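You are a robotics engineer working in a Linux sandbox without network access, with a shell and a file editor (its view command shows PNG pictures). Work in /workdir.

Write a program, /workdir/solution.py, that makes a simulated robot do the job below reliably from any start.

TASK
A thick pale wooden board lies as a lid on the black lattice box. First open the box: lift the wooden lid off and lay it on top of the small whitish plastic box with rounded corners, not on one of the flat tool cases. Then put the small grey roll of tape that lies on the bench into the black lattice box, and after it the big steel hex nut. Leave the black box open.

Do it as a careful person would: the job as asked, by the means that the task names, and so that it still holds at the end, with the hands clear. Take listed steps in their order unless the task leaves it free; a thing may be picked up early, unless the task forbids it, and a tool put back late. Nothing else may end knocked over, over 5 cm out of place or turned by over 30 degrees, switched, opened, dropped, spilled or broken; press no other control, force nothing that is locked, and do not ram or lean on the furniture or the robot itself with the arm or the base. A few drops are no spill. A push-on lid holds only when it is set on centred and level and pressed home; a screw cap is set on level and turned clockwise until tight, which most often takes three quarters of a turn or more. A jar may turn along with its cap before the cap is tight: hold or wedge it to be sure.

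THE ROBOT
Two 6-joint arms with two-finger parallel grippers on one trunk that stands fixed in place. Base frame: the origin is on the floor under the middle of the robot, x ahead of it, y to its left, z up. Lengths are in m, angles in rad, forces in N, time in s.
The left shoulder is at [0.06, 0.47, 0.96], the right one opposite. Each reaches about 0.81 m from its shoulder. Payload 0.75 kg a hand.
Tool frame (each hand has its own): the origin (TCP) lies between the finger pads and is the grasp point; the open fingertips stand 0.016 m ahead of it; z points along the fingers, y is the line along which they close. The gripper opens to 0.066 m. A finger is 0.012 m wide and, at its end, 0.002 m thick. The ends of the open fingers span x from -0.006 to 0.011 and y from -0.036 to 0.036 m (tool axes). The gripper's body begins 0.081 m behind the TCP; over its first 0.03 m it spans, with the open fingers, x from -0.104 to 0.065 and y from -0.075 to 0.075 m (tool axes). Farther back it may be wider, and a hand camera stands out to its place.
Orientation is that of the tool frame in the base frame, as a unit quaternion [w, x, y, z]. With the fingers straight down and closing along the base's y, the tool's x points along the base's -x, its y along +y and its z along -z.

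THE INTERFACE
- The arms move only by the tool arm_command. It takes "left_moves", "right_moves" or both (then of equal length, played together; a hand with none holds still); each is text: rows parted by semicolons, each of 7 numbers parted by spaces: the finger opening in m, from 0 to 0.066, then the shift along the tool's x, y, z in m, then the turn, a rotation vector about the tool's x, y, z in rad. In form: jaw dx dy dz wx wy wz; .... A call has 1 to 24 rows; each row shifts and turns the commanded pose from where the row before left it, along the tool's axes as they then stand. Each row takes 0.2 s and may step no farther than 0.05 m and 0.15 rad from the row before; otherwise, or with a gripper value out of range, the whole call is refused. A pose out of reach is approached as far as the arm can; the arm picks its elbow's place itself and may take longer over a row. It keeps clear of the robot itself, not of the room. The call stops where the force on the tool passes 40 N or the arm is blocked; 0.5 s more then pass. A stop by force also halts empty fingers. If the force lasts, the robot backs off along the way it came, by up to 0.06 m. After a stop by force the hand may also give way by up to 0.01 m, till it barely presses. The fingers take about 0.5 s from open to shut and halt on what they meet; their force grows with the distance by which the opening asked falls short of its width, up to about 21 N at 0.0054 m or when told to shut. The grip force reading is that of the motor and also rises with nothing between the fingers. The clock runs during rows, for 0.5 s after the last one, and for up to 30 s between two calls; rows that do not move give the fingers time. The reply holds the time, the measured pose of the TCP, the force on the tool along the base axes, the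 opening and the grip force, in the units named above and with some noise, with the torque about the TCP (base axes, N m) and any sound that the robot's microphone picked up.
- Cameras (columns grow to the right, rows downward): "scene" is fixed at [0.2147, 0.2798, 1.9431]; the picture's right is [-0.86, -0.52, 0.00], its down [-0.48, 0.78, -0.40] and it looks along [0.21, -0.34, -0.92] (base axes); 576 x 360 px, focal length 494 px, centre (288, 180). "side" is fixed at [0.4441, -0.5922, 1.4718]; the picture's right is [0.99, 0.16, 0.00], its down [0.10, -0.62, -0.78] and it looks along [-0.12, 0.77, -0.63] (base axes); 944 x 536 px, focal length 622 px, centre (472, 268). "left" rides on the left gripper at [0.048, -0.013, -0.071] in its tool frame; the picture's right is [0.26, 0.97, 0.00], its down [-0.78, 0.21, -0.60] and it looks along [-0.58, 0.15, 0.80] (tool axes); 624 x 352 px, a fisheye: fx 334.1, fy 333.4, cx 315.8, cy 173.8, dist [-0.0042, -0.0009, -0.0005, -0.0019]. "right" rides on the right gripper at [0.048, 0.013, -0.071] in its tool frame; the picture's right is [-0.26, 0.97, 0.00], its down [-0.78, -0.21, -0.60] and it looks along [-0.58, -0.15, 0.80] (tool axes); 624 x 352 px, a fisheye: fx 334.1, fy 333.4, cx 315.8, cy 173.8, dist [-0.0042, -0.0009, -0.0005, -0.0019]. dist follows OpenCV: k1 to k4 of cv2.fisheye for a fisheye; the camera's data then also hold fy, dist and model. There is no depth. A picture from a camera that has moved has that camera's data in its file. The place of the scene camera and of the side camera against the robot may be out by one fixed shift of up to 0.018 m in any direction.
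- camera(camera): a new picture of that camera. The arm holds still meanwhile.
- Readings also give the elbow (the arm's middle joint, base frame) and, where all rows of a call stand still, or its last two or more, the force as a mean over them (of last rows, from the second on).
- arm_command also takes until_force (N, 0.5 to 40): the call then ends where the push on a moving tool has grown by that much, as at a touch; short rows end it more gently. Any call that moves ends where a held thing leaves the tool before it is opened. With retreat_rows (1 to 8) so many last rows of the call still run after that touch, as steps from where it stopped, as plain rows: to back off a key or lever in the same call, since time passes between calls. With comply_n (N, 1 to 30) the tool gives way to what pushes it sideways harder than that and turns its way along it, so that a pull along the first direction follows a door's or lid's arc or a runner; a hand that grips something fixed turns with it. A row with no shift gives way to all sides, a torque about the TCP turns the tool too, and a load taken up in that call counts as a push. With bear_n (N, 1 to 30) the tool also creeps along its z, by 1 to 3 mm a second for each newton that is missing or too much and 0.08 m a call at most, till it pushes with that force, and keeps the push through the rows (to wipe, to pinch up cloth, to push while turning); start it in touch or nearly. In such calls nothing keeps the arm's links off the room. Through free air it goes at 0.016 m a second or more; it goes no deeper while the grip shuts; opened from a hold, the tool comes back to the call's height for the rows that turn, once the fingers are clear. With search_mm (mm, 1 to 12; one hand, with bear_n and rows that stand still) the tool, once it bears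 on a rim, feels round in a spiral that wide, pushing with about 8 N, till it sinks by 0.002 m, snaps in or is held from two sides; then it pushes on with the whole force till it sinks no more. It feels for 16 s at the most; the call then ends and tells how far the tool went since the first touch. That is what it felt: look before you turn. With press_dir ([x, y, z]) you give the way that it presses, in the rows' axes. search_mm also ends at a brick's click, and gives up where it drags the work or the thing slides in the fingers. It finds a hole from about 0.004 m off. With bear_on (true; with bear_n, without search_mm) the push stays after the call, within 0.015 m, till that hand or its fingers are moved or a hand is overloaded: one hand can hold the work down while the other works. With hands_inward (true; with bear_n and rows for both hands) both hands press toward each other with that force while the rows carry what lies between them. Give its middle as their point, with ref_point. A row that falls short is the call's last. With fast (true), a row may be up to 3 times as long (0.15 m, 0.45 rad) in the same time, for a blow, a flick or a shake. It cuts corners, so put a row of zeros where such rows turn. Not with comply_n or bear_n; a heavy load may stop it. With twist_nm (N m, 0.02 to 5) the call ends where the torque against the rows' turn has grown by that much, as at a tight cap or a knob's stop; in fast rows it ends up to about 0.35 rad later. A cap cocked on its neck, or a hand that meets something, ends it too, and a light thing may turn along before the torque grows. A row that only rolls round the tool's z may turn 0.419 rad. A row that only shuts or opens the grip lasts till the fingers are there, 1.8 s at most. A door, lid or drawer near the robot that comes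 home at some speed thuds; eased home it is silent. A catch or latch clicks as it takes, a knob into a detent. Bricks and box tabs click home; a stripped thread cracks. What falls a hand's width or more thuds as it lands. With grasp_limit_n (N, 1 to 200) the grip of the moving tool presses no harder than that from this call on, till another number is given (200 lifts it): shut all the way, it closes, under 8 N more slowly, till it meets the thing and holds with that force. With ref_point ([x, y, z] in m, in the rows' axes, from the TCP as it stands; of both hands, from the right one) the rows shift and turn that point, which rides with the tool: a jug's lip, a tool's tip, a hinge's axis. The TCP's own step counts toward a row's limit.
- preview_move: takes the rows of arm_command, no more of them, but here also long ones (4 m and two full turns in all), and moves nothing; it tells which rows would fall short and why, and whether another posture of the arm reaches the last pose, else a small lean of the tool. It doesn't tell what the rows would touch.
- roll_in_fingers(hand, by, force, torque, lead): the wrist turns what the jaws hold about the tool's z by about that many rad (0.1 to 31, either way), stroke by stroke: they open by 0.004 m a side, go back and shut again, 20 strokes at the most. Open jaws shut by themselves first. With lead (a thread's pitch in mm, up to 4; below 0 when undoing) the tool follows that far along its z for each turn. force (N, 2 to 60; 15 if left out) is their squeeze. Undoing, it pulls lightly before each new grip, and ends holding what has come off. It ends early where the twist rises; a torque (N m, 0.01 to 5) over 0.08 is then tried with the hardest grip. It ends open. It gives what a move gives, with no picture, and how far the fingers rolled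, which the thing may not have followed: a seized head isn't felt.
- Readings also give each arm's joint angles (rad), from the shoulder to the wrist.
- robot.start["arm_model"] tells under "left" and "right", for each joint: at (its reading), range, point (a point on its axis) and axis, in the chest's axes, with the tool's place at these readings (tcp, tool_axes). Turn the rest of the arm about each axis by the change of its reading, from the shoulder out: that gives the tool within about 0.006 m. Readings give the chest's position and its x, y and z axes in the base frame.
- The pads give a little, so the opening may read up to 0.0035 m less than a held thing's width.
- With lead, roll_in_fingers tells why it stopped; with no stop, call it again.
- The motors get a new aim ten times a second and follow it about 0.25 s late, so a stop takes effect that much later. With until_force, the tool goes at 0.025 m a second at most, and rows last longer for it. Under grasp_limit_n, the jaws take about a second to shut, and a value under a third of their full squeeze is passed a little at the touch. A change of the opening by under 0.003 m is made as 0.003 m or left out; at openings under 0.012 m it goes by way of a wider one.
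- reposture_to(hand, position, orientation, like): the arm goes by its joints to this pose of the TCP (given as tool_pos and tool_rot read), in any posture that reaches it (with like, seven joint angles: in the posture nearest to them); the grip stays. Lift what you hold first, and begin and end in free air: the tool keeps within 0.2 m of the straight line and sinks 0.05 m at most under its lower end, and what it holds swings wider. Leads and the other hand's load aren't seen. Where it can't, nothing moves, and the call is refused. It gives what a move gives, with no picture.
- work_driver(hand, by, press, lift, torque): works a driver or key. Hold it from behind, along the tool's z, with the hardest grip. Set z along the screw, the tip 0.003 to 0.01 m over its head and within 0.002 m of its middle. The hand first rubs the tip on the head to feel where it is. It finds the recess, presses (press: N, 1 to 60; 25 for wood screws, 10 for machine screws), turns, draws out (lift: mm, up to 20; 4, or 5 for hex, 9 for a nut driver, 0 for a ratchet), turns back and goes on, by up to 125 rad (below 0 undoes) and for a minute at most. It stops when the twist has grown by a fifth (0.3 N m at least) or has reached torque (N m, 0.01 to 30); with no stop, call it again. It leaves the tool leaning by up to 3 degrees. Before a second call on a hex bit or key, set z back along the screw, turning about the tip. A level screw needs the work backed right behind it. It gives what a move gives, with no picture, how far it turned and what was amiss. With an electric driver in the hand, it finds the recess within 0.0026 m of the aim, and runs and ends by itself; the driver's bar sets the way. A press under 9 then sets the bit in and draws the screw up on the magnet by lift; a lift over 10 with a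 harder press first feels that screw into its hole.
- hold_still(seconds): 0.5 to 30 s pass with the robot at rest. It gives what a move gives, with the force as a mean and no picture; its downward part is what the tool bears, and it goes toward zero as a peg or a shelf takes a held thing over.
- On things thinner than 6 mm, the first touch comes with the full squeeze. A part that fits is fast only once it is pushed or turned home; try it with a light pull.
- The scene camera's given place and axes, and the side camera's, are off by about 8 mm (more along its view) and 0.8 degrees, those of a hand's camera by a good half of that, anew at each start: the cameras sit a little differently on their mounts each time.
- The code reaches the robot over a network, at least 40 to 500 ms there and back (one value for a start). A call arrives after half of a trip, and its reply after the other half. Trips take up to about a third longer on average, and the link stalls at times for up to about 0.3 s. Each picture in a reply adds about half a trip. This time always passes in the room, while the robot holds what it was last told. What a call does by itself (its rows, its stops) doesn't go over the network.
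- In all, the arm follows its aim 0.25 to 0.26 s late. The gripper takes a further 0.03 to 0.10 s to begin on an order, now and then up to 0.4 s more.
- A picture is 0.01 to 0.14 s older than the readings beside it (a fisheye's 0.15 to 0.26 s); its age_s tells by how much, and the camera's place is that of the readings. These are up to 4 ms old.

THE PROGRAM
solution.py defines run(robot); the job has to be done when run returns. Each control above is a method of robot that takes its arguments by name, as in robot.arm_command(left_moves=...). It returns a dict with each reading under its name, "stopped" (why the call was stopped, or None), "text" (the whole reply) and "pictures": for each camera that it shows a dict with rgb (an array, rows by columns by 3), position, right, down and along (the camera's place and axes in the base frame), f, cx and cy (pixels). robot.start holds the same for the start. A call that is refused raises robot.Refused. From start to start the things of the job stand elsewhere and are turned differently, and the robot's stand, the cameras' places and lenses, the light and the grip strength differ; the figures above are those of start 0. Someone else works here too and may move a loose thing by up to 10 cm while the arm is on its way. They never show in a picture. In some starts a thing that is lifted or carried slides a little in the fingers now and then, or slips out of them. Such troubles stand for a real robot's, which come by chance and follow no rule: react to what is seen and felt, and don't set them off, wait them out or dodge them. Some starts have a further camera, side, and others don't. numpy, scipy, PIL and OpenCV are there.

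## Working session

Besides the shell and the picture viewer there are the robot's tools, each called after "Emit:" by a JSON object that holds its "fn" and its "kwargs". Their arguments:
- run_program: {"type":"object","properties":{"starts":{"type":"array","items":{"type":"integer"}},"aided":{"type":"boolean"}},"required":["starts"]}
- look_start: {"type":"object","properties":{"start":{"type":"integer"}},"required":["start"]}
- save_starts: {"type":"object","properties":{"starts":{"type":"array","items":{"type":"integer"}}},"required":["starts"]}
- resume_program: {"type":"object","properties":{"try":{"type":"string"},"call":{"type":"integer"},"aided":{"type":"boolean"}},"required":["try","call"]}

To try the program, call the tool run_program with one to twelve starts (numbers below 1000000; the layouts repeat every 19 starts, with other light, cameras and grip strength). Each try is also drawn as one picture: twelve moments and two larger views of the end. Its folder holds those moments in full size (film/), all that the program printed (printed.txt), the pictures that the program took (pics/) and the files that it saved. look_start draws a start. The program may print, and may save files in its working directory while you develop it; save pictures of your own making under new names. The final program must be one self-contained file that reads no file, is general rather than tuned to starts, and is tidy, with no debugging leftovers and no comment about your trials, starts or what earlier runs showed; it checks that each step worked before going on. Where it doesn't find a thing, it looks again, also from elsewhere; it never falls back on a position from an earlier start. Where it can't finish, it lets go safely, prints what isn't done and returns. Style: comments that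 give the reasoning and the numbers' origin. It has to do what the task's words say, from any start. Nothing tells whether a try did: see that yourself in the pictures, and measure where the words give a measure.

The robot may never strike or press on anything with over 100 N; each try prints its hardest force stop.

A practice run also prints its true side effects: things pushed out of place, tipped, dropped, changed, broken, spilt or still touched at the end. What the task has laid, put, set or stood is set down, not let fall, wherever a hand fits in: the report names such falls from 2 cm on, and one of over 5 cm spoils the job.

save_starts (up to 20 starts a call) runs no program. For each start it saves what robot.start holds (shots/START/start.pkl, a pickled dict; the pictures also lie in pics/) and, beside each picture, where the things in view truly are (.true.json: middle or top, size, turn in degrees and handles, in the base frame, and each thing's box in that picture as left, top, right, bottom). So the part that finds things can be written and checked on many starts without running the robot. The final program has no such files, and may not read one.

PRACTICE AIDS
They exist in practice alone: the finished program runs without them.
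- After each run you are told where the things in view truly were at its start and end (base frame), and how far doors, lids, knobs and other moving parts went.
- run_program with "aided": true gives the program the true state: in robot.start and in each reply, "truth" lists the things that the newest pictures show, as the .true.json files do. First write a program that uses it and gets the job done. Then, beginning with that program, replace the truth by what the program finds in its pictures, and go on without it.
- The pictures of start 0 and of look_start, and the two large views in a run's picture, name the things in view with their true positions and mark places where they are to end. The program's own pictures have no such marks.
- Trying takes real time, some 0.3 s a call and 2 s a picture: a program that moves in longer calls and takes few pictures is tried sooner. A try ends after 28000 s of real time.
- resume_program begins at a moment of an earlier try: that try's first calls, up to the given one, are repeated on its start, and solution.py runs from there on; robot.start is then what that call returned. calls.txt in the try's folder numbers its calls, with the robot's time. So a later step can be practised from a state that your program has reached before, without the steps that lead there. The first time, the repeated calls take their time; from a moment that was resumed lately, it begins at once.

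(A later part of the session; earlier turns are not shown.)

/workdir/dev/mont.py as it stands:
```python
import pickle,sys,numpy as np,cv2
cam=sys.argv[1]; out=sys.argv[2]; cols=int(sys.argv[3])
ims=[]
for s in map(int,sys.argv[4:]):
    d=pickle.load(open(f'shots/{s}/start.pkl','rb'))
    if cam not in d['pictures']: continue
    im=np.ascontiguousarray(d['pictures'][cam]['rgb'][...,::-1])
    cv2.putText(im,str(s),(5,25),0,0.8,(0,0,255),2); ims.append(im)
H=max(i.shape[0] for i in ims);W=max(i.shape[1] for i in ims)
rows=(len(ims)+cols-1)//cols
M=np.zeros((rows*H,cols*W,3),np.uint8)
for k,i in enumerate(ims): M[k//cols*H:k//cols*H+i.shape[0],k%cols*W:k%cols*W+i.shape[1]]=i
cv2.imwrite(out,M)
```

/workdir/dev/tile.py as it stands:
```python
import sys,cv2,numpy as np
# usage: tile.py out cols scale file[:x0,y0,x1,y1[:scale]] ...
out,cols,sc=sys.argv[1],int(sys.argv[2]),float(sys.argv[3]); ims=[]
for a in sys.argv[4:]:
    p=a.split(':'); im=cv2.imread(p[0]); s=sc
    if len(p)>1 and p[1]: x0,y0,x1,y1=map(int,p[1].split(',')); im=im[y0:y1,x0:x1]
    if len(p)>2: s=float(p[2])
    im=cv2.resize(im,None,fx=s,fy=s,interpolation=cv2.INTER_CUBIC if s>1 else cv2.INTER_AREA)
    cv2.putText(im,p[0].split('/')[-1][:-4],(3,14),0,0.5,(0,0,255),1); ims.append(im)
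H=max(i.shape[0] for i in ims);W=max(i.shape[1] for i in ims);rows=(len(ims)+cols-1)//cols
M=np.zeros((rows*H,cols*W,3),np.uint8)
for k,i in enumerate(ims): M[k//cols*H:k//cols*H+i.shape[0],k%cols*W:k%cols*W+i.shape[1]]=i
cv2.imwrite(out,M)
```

```bash
cd /workdir; cut -c1-220 runs/012_start6/printed.txt | head -32; echo; cut -c1-220 runs/012_start0/printed.txt | head -32; ls runs/012_start0/pics | grep png | tr '\n' ' '
```

```text
   3.0            l [0.2415 0.562  1.1378] err [ 1.5  2.  -2.2] rot [-0.7 -0.  -0. ] F [-8.4, -4.5, -8.6] jaw 0.066 0.1 
   6.1            r [ 0.1972 -0.5251  1.1385] err [-2.8 -5.1 -1.5] rot [ 1.  -0.1 -0.1] F [-4.7, 3.9, -11.4] jaw 0.066 0.0 
    park [([0.536, 0.118, 0.92], 2.0, 0), ([0.536, 0.118, 0.855], -88.0, 0), ([0.502, -0.117, 0.855], -92.0, 0)]
   9.5            l [0.456  0.1815 1.0715] err [0.4 4.  1.5] rot [ 0.7 -0.4  1. ] F [-16.5, 11.5, -9.9] jaw 0.066 0.1 
    over [([0.536, 0.118, 0.92], 2.0, 0), ([0.536, 0.118, 0.855], -88.0, 0), ([0.502, -0.117, 0.855], -92.0, 0)]
  11.6            l [0.5284 0.1215 0.9594] err [-2.2 -0.5 -7.1] rot [ 0.4  1.  -0.3] F [1.2, 1.2, 6.8] jaw 0.0 20.0 
  14.3            l [0.5292 0.122  0.9624] err [-1.4 -0.  -4.1] rot [0.4 0.7 0.1] F [20.3, -15.1, 2.0] jaw 0.0 20.6 
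  15.9 press      l [0.5325 0.12   0.9593] err [ 1.9 -2.  12.8] rot [-0.7 -1.  -0. ] F [8.4, -5.6, 18.1] jaw 0.0 20.8 
  18.5 drag       l [0.5388 0.0514 0.9594] err [ 5.6  4.3 12.9] rot [-0.4 -1.4  0.3] F [-16.8, 18.3, 2.5] jaw 0.0 19.8 
     [([0.542, 0.074, 0.92], 2.0, 0), ([0.536, 0.118, 0.855], -88.0, 0), ([0.502, -0.117, 0.855], -92.0, 0)]
    dragged [([0.542, 0.074, 0.92], 2.0, 0), ([0.536, 0.118, 0.855], -88.0, 0), ([0.502, -0.117, 0.855], -92.0, 0)]
(array([ 0.9859,  0.7058,  1.6033, -2.53  ,  0.6838,  1.1276]), True) (array([ 1.04  ,  0.5807,  1.8655, -2.5416,  0.8179,  1.1969]), True)
  32.2            r [0.403  0.0151 1.0726] err [-24.8  21.1   2.6] rot [2.1 0.7 3.1] F [-7.9, -11.8, 0.1] jaw 0.066 0.2 
    high [([0.542, 0.074, 0.92], 2.0, 0), ([0.536, 0.118, 0.855], -88.0, 0), ([0.502, -0.117, 0.855], -92.0, 0)]
  34.3            r [ 0.4279 -0.0071  0.9175] err [ 0.1 -1.1 -2.5] rot [-0.4  0.2 -0.1] F [1.2, 2.1, 6.3] jaw 0.066 0.1 
  35.1 pre        r [ 0.429  -0.0044  0.9204] err [1.2 1.6 0.4] rot [ 0.2 -0.2  0. ] F [-6.7, -9.2, 4.3] jaw 0.066 0.1 
    pre [([0.542, 0.074, 0.92], 2.0, 0), ([0.536, 0.118, 0.855], -88.0, 0), ([0.502, -0.117, 0.855], -92.0, 0)]
     [([0.542, 0.074, 0.92], 2.0, 0), ([0.536, 0.118, 0.855], -88.0, 0), ([0.502, -0.117, 0.855], -92.0, 0)]
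  37.8            r [0.4734 0.0306 0.9179] err [-3.6  2.1 -2.1] rot [-0.4  0.4  0.6] F [-13.0, -13.9, 5.8] jaw 0.066 0.1 
  40.3 in         r [0.4752 0.0286 0.9181] err [-1.8  0.1 -1.9] rot [ 0.2  0.2 -0. ] F [5.2, 6.9, -5.9] jaw 0.066 0.0 
    in [([0.565, 0.085, 0.92], 4.0, 0), ([0.543, 0.119, 0.855], -87.0, 0), ([0.502, -0.117, 0.855], -92.0, 0)]
  42.1 shut       r [0.4744 0.029  0.9167] err [-2.6  0.5 -3.3] rot [-0.3  0.6  0.1] F [5.2, 7.7, -6.3] jaw 0.0 20.6 
    shut [([0.565, 0.085, 0.92], 4.0, 0), ([0.543, 0.119, 0.855], -87.0, 0), ([0.502, -0.117, 0.855], -92.0, 0)]
     [([0.565, 0.085, 0.92], 4.0, 0), ([0.543, 0.119, 0.855], -87.0, 0), ([0.502, -0.117, 0.855], -92.0, 0)]
  44.1 lift       r [0.4786 0.0273 0.9506] err [ 1.6 -1.2 -9.4] rot [-1.1  0.2  0.1] F [-2.1, 0.2, -9.7] jaw 0.0 20.6 
  45.7            r [0.4773 0.0287 0.9602] err [0.3 0.2 0.2] rot [ 0.1 -0.3  0. ] F [-7.1, -13.0, 3.4] jaw 0.0 20.5 
    lift [([0.565, 0.085, 0.92], 4.0, 0), ([0.543, 0.119, 0.855], -87.0, 0), ([0.502, -0.117, 0.855], -92.0, 0)]
     [([0.565, 0.085, 0.92], 4.0, 0), ([0.543, 0.119, 0.855], -87.0, 0), ([0.502, -0.117, 0.855], -92.0, 0)]
rel [0.0042 0.0258 0.1086]
(array([ 1.2528,  0.5044,  1.8699, -1.6904,  1.3114,  0.8051]), True)
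  49.1 carry      r [ 0.3856 -0.0954  1.0043] err [ 0.5 -0.1  7.3] rot [ 0.3 -0.8  0.1] F [6.6, 13.7, -6.7] jaw 0.0 20.5 
  51.5            r [ 0.3849 -0.0959  0.9971] err [-0.2 -0.6  0.1] rot [ 0.1  0.1 -0.2] F [2.4, 2.8, -8.3] jaw 0.0 20.4 

   2.0            l [0.2384 0.56   1.14  ] err [-1.6  0.   0. ] rot [ 0.4  0.1 -0. ] F [9.1, 6.4, 9.2] jaw 0.066 0.0 
   4.9            r [ 0.2003 -0.5191  1.1367] err [ 0.3  0.9 -3.3] rot [1.1 0.2 0.2] F [-6.6, 3.7, -12.5] jaw 0.066 0.0 
    park [([0.52, 0.13, 0.92], 90.0, 0), ([0.52, 0.13, 0.855], 0.0, 0), ([0.459, -0.217, 0.855], -176.0, 0)]
   7.8            l [0.44   0.1913 1.0627] err [ 0.4  1.9 -7.3] rot [1.7 0.7 0.4] F [-17.9, 14.0, -11.2] jaw 0.066 0.0 
    over [([0.52, 0.13, 0.92], 90.0, 0), ([0.52, 0.13, 0.855], 0.0, 0), ([0.459, -0.217, 0.855], -176.0, 0)]
   9.9            l [0.5161 0.1338 0.9641] err [ 1.5 -0.2 -2.4] rot [ 1.2 -0.4 -0.5] F [2.7, -2.9, 7.7] jaw 0.0 15.3 
  12.1            l [0.5151 0.1356 0.96  ] err [ 0.5  1.6 -6.5] rot [0.3 0.6 0.3] F [18.1, -11.7, 3.2] jaw 0.0 14.8 
  13.6 press      l [0.5163 0.1346 0.9595] err [ 1.7  0.6 13. ] rot [-0.8 -1.2  0.1] F [10.3, -7.6, 17.9] jaw 0.0 15.0 
  16.2 drag       l [0.4467 0.1365 0.9597] err [ 7.1  2.5 13.2] rot [-0.7 -1.9  0.2] F [17.4, -10.7, 7.7] jaw 0.0 14.3 
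     [([0.478, 0.133, 0.92], 93.0, 0), ([0.519, 0.13, 0.855], 0.0, 0), ([0.459, -0.217, 0.855], -176.0, 0)]
    dragged [([0.477, 0.133, 0.92], 93.0, 0), ([0.519, 0.13, 0.855], 0.0, 0), ([0.459, -0.217, 0.855], -176.0, 0)]
(array([ 1.2385,  0.9119,  1.1779, -1.8345,  0.8846,  0.5613]), True) (array([ 1.3297,  0.7972,  1.4138, -1.855 ,  0.991 ,  0.6803]), True)
  28.8            r [0.3529 0.0938 1.0713] err [-9.1  7.3  1.3] rot [ 0.7 -0.1  0.8] F [-6.3, -21.2, -0.7] jaw 0.066 0.1 
    high [([0.477, 0.133, 0.92], 93.0, 0), ([0.519, 0.13, 0.855], 0.0, 0), ([0.459, -0.217, 0.855], -176.0, 0)]
  30.8            r [0.3661 0.0837 0.9199] err [ 4.1 -2.8 -0.1] rot [-0.5 -0.1 -0.8] F [0.2, 0.9, 5.1] jaw 0.066 0.2 
  32.3 pre        r [0.3615 0.0872 0.9193] err [-0.5  0.7 -0.7] rot [-0.   0.1 -0.1] F [-2.8, -18.9, 4.9] jaw 0.066 0.1 
    pre [([0.477, 0.133, 0.92], 93.0, 0), ([0.519, 0.13, 0.855], 0.0, 0), ([0.459, -0.217, 0.855], -176.0, 0)]
     [([0.477, 0.133, 0.92], 93.0, 0), ([0.519, 0.13, 0.855], 0.0, 0), ([0.459, -0.217, 0.855], -176.0, 0)]
  34.5            r [0.4135 0.1112 0.9199] err [-4.1  2.2 -0.1] rot [-0.   0.1  0.1] F [-10.2, -23.6, 5.4] jaw 0.066 0.0 
  36.7 in         r [0.4171 0.109  0.918 ] err [-0.5 -0.  -2. ] rot [ 0.2  0.3 -0. ] F [2.8, 15.3, -2.9] jaw 0.0659 0.0 
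    in [([0.481, 0.133, 0.92], 94.0, 0), ([0.524, 0.131, 0.855], 0.0, 0), ([0.459, -0.217, 0.855], -176.0, 0)]
  38.1 shut       r [0.4187 0.1081 0.9232] err [ 1.1 -0.9  3.2] rot [-0.2 -0.5 -0.1] F [-0.1, 13.6, -0.3] jaw 0.0422 20.9 
    shut [([0.482, 0.133, 0.92], 94.0, 0), ([0.528, 0.131, 0.855], 1.0, 0), ([0.459, -0.217, 0.855], -176.0, 0)]
     [([0.482, 0.133, 0.92], 94.0, 0), ([0.528, 0.131, 0.855], 1.0, 0), ([0.459, -0.217, 0.855], -176.0, 0)]
  40.0 lift       r [0.4218 0.1054 0.9302] err [  4.2  -3.6 -29.8] rot [-3.   1.1 -0. ] F [-2.7, -2.3, -14.3] jaw 0.0415 19.4 
right arm stopped: stopped in row 1 (right hand): the force on the tool passed its limit at 40 N (the readings are from after the stop); the commanded pose is now the measured one
  41.8            r [0.4186 0.1089 0.9378] err [0. 0. 0.] rot [0. 0. 0.] F [-3.5, -7.9, -0.9] jaw 0.0405 17.2 
    lift [([0.483, 0.133, 0.928], 93.0, 7), ([0.53, 0.13, 0.855], 2.0, 0), ([0.459, -0.217, 0.855], -176.0, 0)]
     [([0.483, 0.133, 0.928], 93.0, 7), ([0.53, 0.13, 0.855], 2.0, 0), ([0.459, -0.217, 0.855], -176.0, 0)]
rel [ 0.0013 -0.0013  0.0694]
(array([ 1.1674,  0.3914,  2.2823, -1.8404,  1.3207,  1.1185]), True)
right arm stopped: stopped in row 12 (right hand): the held thing left the tool; the commanded pose is now the measured one
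000_left.png 000_right.png 000_scene.png 000_side.png 003_scene.png 004_side.png 006_left.png 015_scene.png 019_scene.png 023_right.png 028_right.png 029_scene.png 030_side.png 035_right.png 038_right.png 039_scene.png 043_right.png 044_scene.png 045_side.png 047_right.png 048_scene.png 049_side.png 051_scene.png 052_right.png 053_side.png 056_scene.png 057_side.png 059_right.png 063_scene.png 064_side.png 
```

View /workdir/runs/012_start0/film.png

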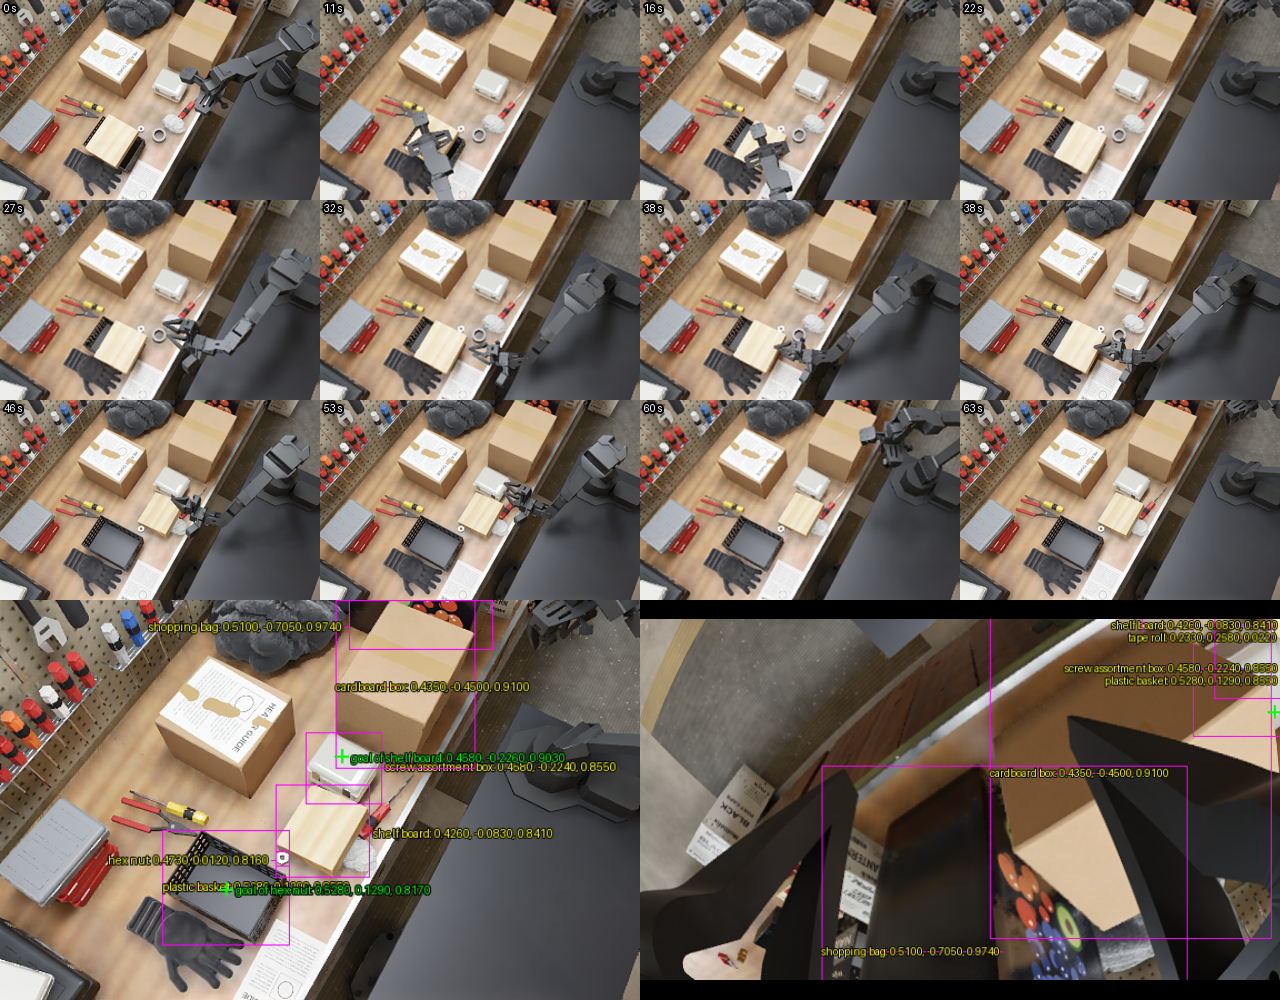

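```bash
cd /workdir; ls runs/012_start6/pics | grep png | tr '\n' ' '; P=runs/012_start0/pics; Q=runs/012_start6/pics; python dev/tile.py dev/m1.png 3 1 $P/023_right.png $P/028_right.png $P/035_right.png $P/038_right.png $P/043_right.png $P/006_left.png $(ls $Q/*_right.png | sed -n 2,5p) $Q/006_left.png; cat runs/010_start16/printed.txt | grep '^\[' | cut -c1-100
```

```text
000_left.png 000_right.png 000_scene.png 000_side.png 004_scene.png 005_side.png 007_left.png 016_scene.png 020_scene.png 024_right.png 027_right.png 028_scene.png 029_side.png 034_right.png 037_right.png 038_scene.png 042_right.png 043_scene.png 044_side.png 050_right.png 051_scene.png 052_side.png 054_scene.png 055_right.png 056_side.png 059_scene.png 060_side.png 062_right.png 066_scene.png 067_side.png [([0.487, 0.176, 0.92], 90.0, 0), ([0.47, 0.18, 0.855], 0.0, 0)]
[([0.451, 0.181, 0.92], 91.0, 0), ([0.47, 0.18, 0.855], 0.0, 0)]
[([0.468, 0.177, 0.92], 90.0, 0), ([0.47, 0.18, 0.855], 0.0, 0)]
[([0.428, 0.183, 0.92], 91.0, 0), ([0.47, 0.18, 0.855], 0.0, 0)]
[([0.446, 0.18, 0.92], 90.0, 0), ([0.47, 0.18, 0.855], 0.0, 0)]
[([0.406, 0.185, 0.92], 91.0, 0), ([0.47, 0.18, 0.855], 0.0, 0)]
[([0.422, 0.185, 0.92], 87.0, 0), ([0.47, 0.18, 0.855], 0.0, 0)]
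[([0.378, 0.189, 0.92], 91.0, 0), ([0.47, 0.18, 0.855], 0.0, 0)][ WARN:0@0.076] global loadsave.cpp:275 findDecoder imread_('runs/012_start6/pics/006_left.png'): can't open/read file: check file path/integrity
Traceback (most recent call last):
  File "/workdir/dev/tile.py", line 8, in <module>
    im=cv2.resize(im,None,fx=s,fy=s,interpolation=cv2.INTER_CUBIC if s>1 else cv2.INTER_AREA)
cv2.error: OpenCV(4.12.0) /io/opencv/modules/imgproc/src/resize.cpp:4208: error: (-215:Assertion failed) !ssize.empty() in function 'resize'
```

View /workdir/dev/m1.png

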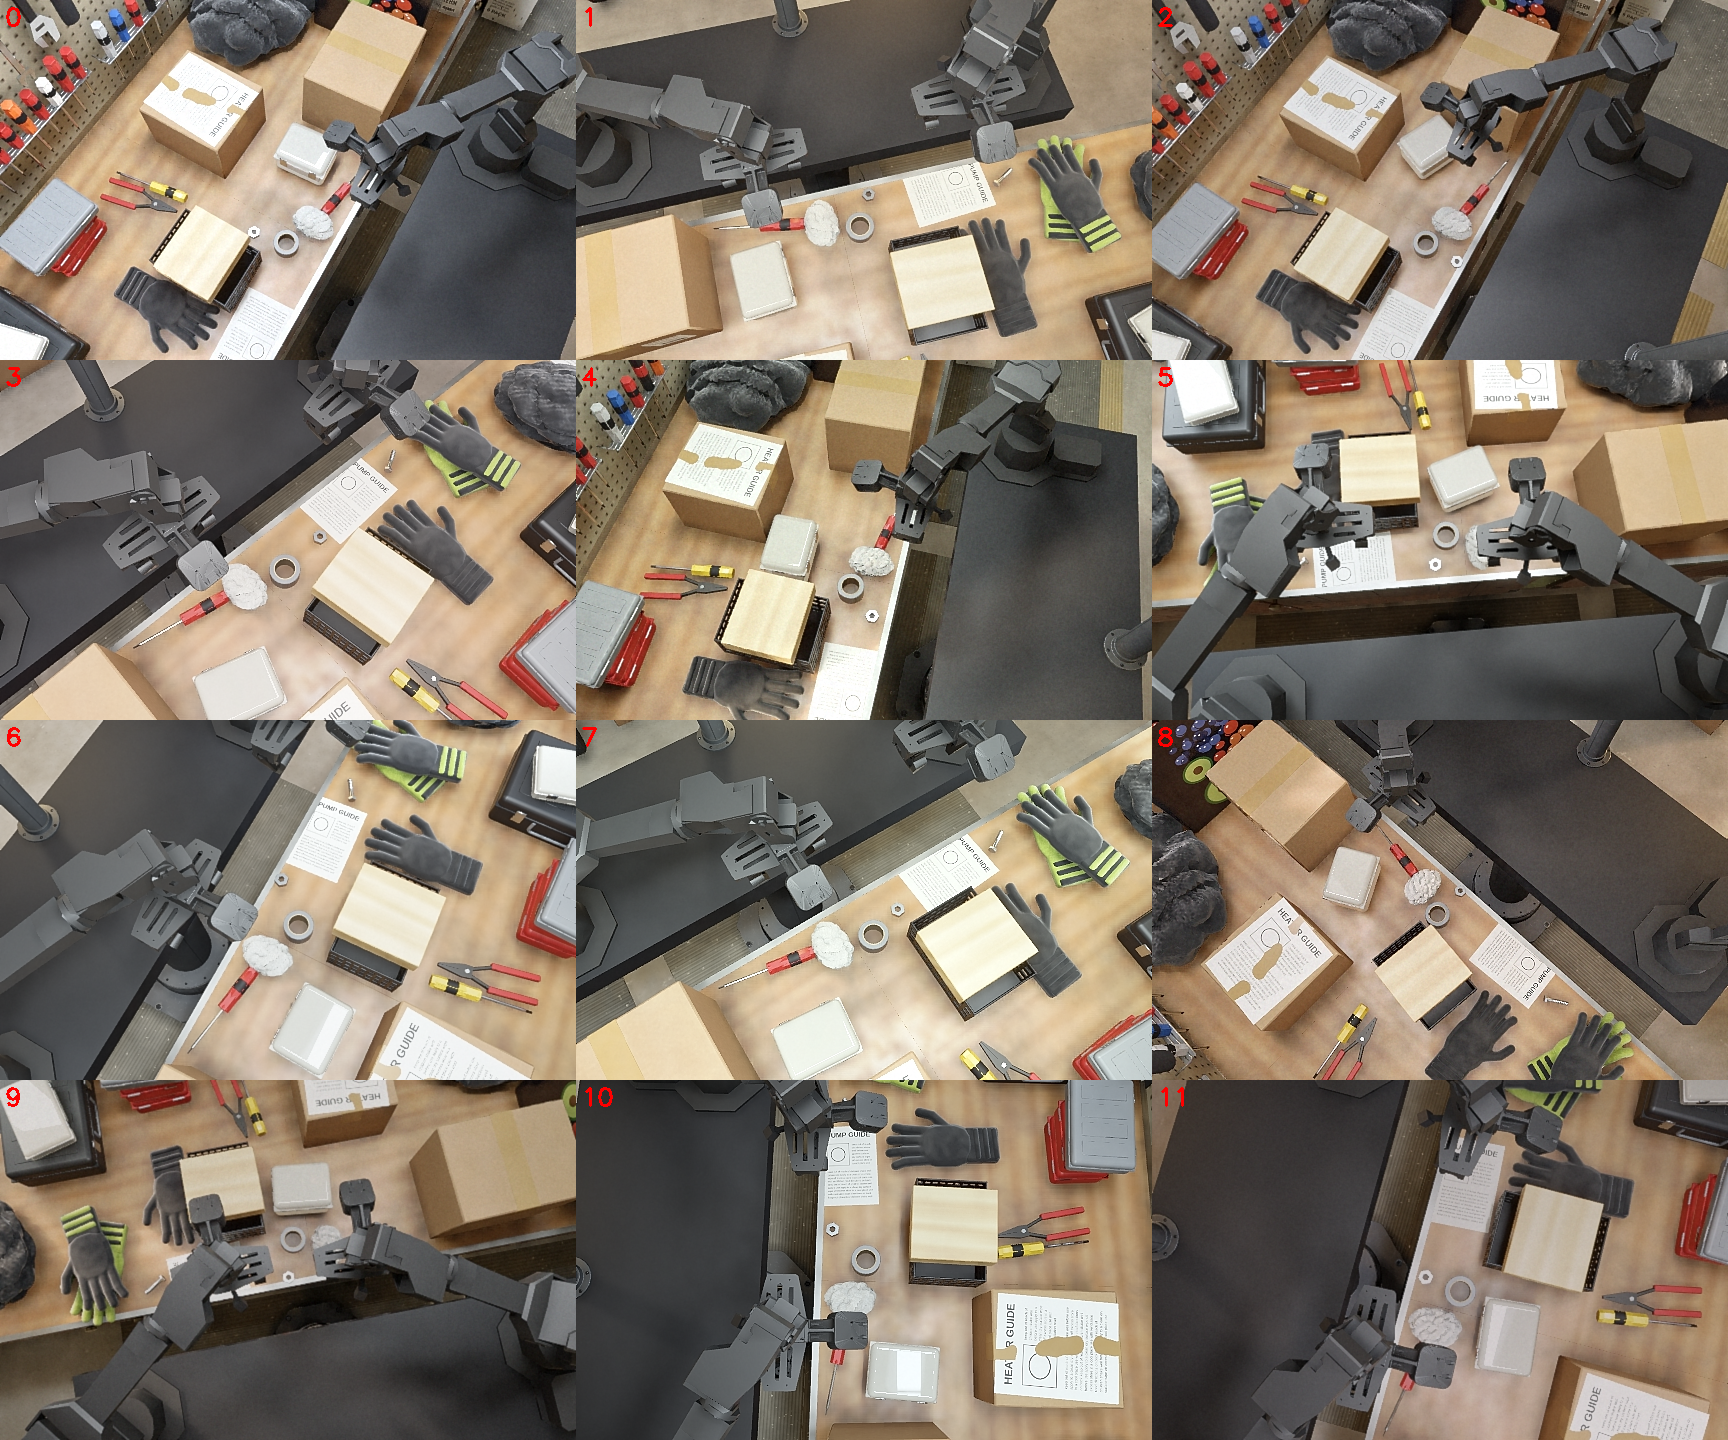

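```bash
cd /workdir; P=runs/012_start0/pics; Q=runs/012_start6/pics; python dev/tile.py dev/m2.png 3 0.8 $P/023_right.png $P/028_right.png $P/035_right.png $P/038_right.png $P/043_right.png $P/006_left.png $(ls $Q/*_right.png | sed -n 2,5p) $Q/007_left.png $Q/029_side.png::0.5 && echo ok
```

```text
ok
```

View /workdir/dev/m2.png

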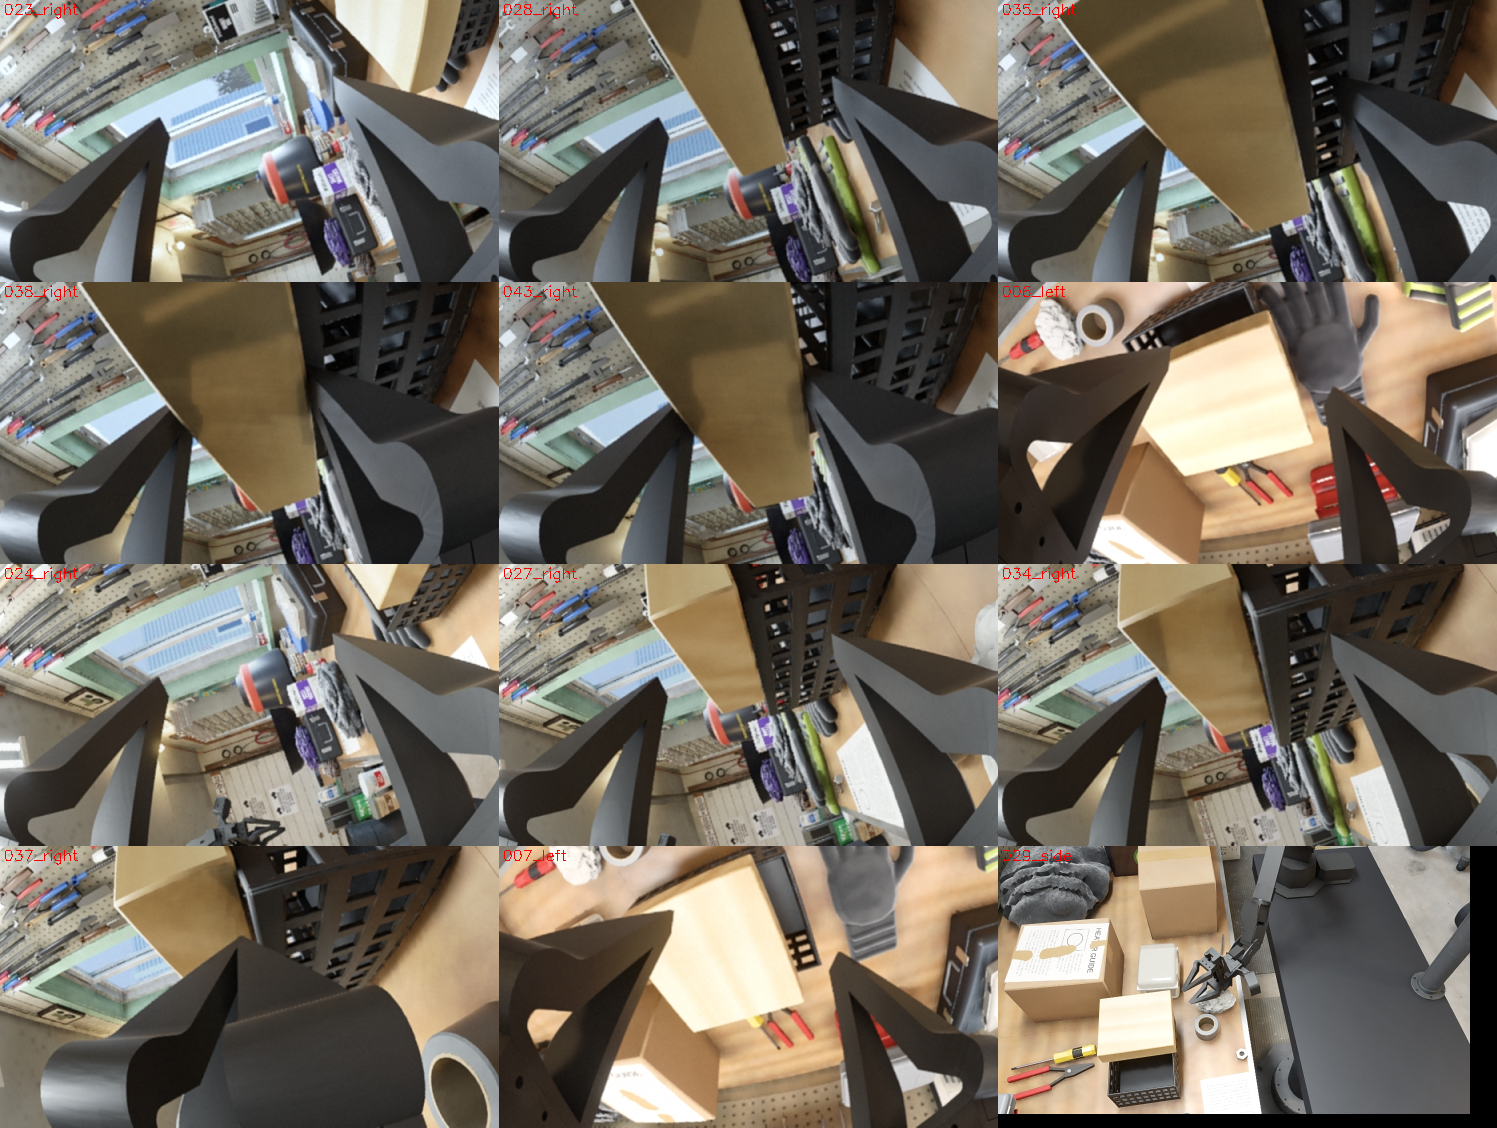

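```bash
cd /workdir; python dev/mont.py right dev/m1.png 3 0 2 3 6 8 9 10 12 14 16 17 18 && echo ok
```

```text
ok
```

View /workdir/dev/m1.png

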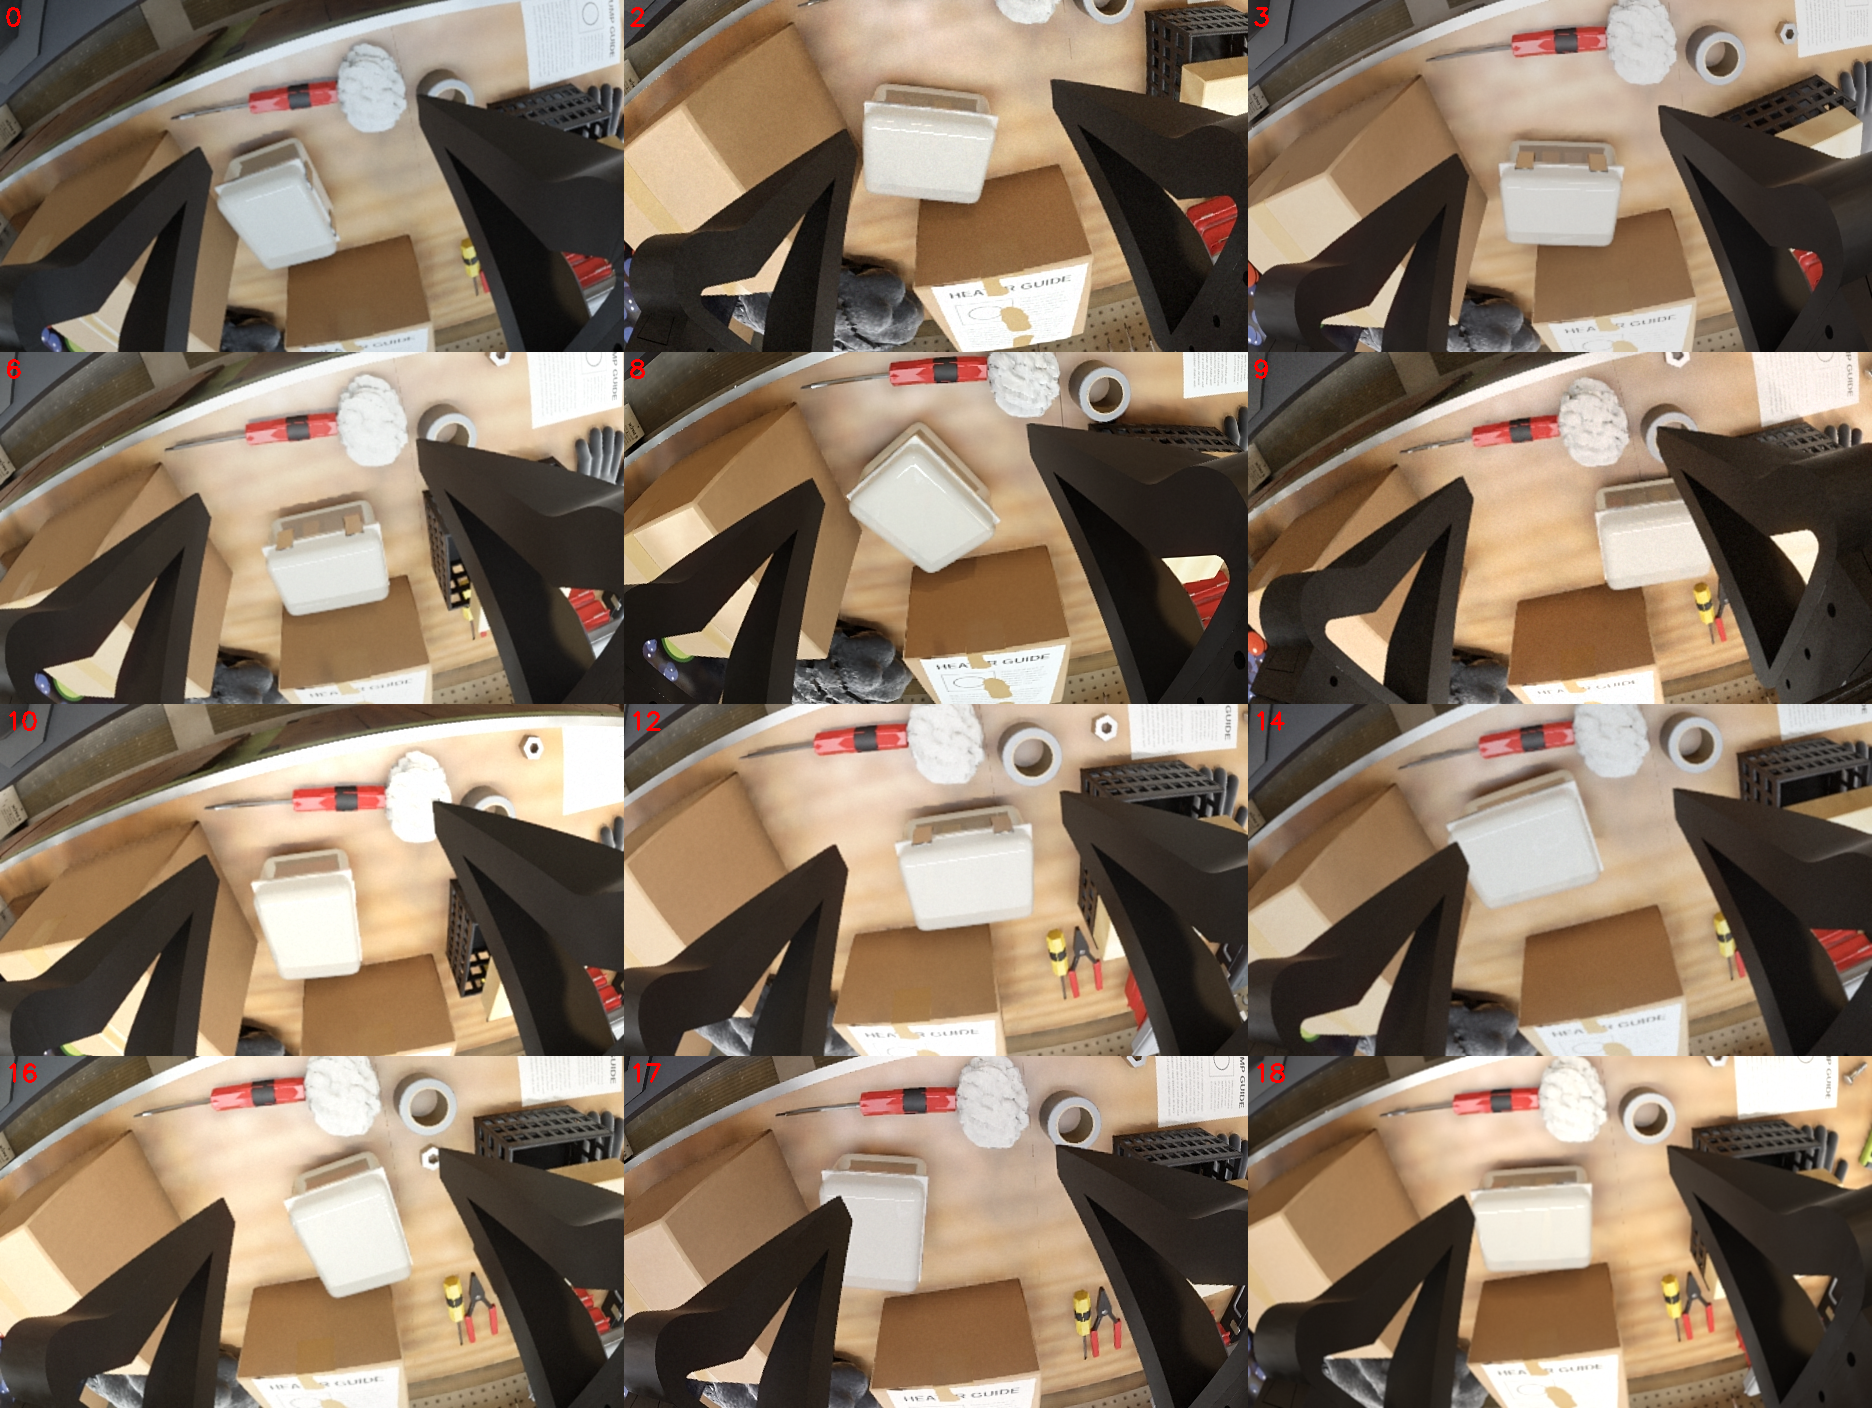

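```bash
cd /workdir; P=shots; python dev/tile.py dev/m1.png 3 4 $P/8/pics/000_right.png:215,60,385,230 $P/3/pics/000_right.png:230,110,400,280 $P/16/pics/000_right.png:270,85,440,255 $P/12/pics/000_right.png:360,0,530,110 $P/16/pics/000_right.png:370,0,540,130 $P/2/pics/000_right.png:220,60,390,230 && echo ok; python - <<'E'
import pickle,numpy as np
from scipy.spatial.transform import Rotation as Rot
np.set_printoptions(precision=4,suppress=True,linewidth=200)
for s in (0,1,2,3):
    d=pickle.load(open(f'/workdir/shots/{s}/start.pkl','rb'))
    for h in('left','right'):
        p=d['pictures'][h]; R=Rot.from_quat(np.roll(d[h+'_tool_rot'],-1)).as_matrix()
        print(s,h,R.T@(np.array(p['position'])-d[h+'_tool_pos']),R.T@p['along'],{k:v for k,v in p.items() if k not in('rgb','position','right','down','along')})
E
```

```text
ok
0 left [ 0.0473 -0.0128 -0.0706] [-0.5769  0.1535  0.8022] {'f': 334.1, 'cx': 315.8, 'cy': 173.8, 'fy': 333.4, 'dist': array([-0.0042, -0.0009, -0.0005, -0.0019]), 'model': 'fisheye', 'age_s': 0.219}
0 right [ 0.0483  0.0141 -0.0715] [-0.5774 -0.1533  0.802 ] {'f': 334.1, 'cx': 315.8, 'cy': 173.8, 'fy': 333.4, 'dist': array([-0.0042, -0.0009, -0.0005, -0.0019]), 'model': 'fisheye', 'age_s': 0.224}
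1 left [ 0.0489 -0.0135 -0.0707] [-0.576   0.1514  0.8033] {'f': 334.1, 'cx': 315.8, 'cy': 173.8, 'fy': 333.4, 'dist': array([-0.0042, -0.0009, -0.0005, -0.0019]), 'model': 'fisheye', 'age_s': 0.173}
1 right [ 0.0471  0.0117 -0.0715] [-0.5773 -0.1547  0.8017] {'f': 334.1, 'cx': 315.8, 'cy': 173.8, 'fy': 333.4, 'dist': array([-0.0042, -0.0009, -0.0005, -0.0019]), 'model': 'fisheye', 'age_s': 0.178}
2 left [ 0.047  -0.0124 -0.0709] [-0.5782  0.1504  0.8019] {'f': 334.1, 'cx': 315.8, 'cy': 173.8, 'fy': 333.4, 'dist': array([-0.0042, -0.0009, -0.0005, -0.0019]), 'model': 'fisheye', 'age_s': 0.226}
2 right [ 0.0481  0.014  -0.0717] [-0.5775 -0.1527  0.8019] {'f': 334.1, 'cx': 315.8, 'cy': 173.8, 'fy': 333.4, 'dist': array([-0.0042, -0.0009, -0.0005, -0.0019]), 'model': 'fisheye', 'age_s': 0.195}
3 left [ 0.0492 -0.012  -0.0707] [-0.5762  0.1526  0.8029] {'f': 334.1, 'cx': 315.8, 'cy': 173.8, 'fy': 333.4, 'dist': array([-0.0042, -0.0009, -0.0005, -0.0019]), 'model': 'fisheye', 'age_s': 0.16}
3 right [ 0.0488  0.0115 -0.0717] [-0.5784 -0.1552  0.8009] {'f': 334.1, 'cx': 315.8, 'cy': 173.8, 'fy': 333.4, 'dist': array([-0.0042, -0.0009, -0.0005, -0.0019]), 'model': 'fisheye', 'age_s': 0.183}
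```

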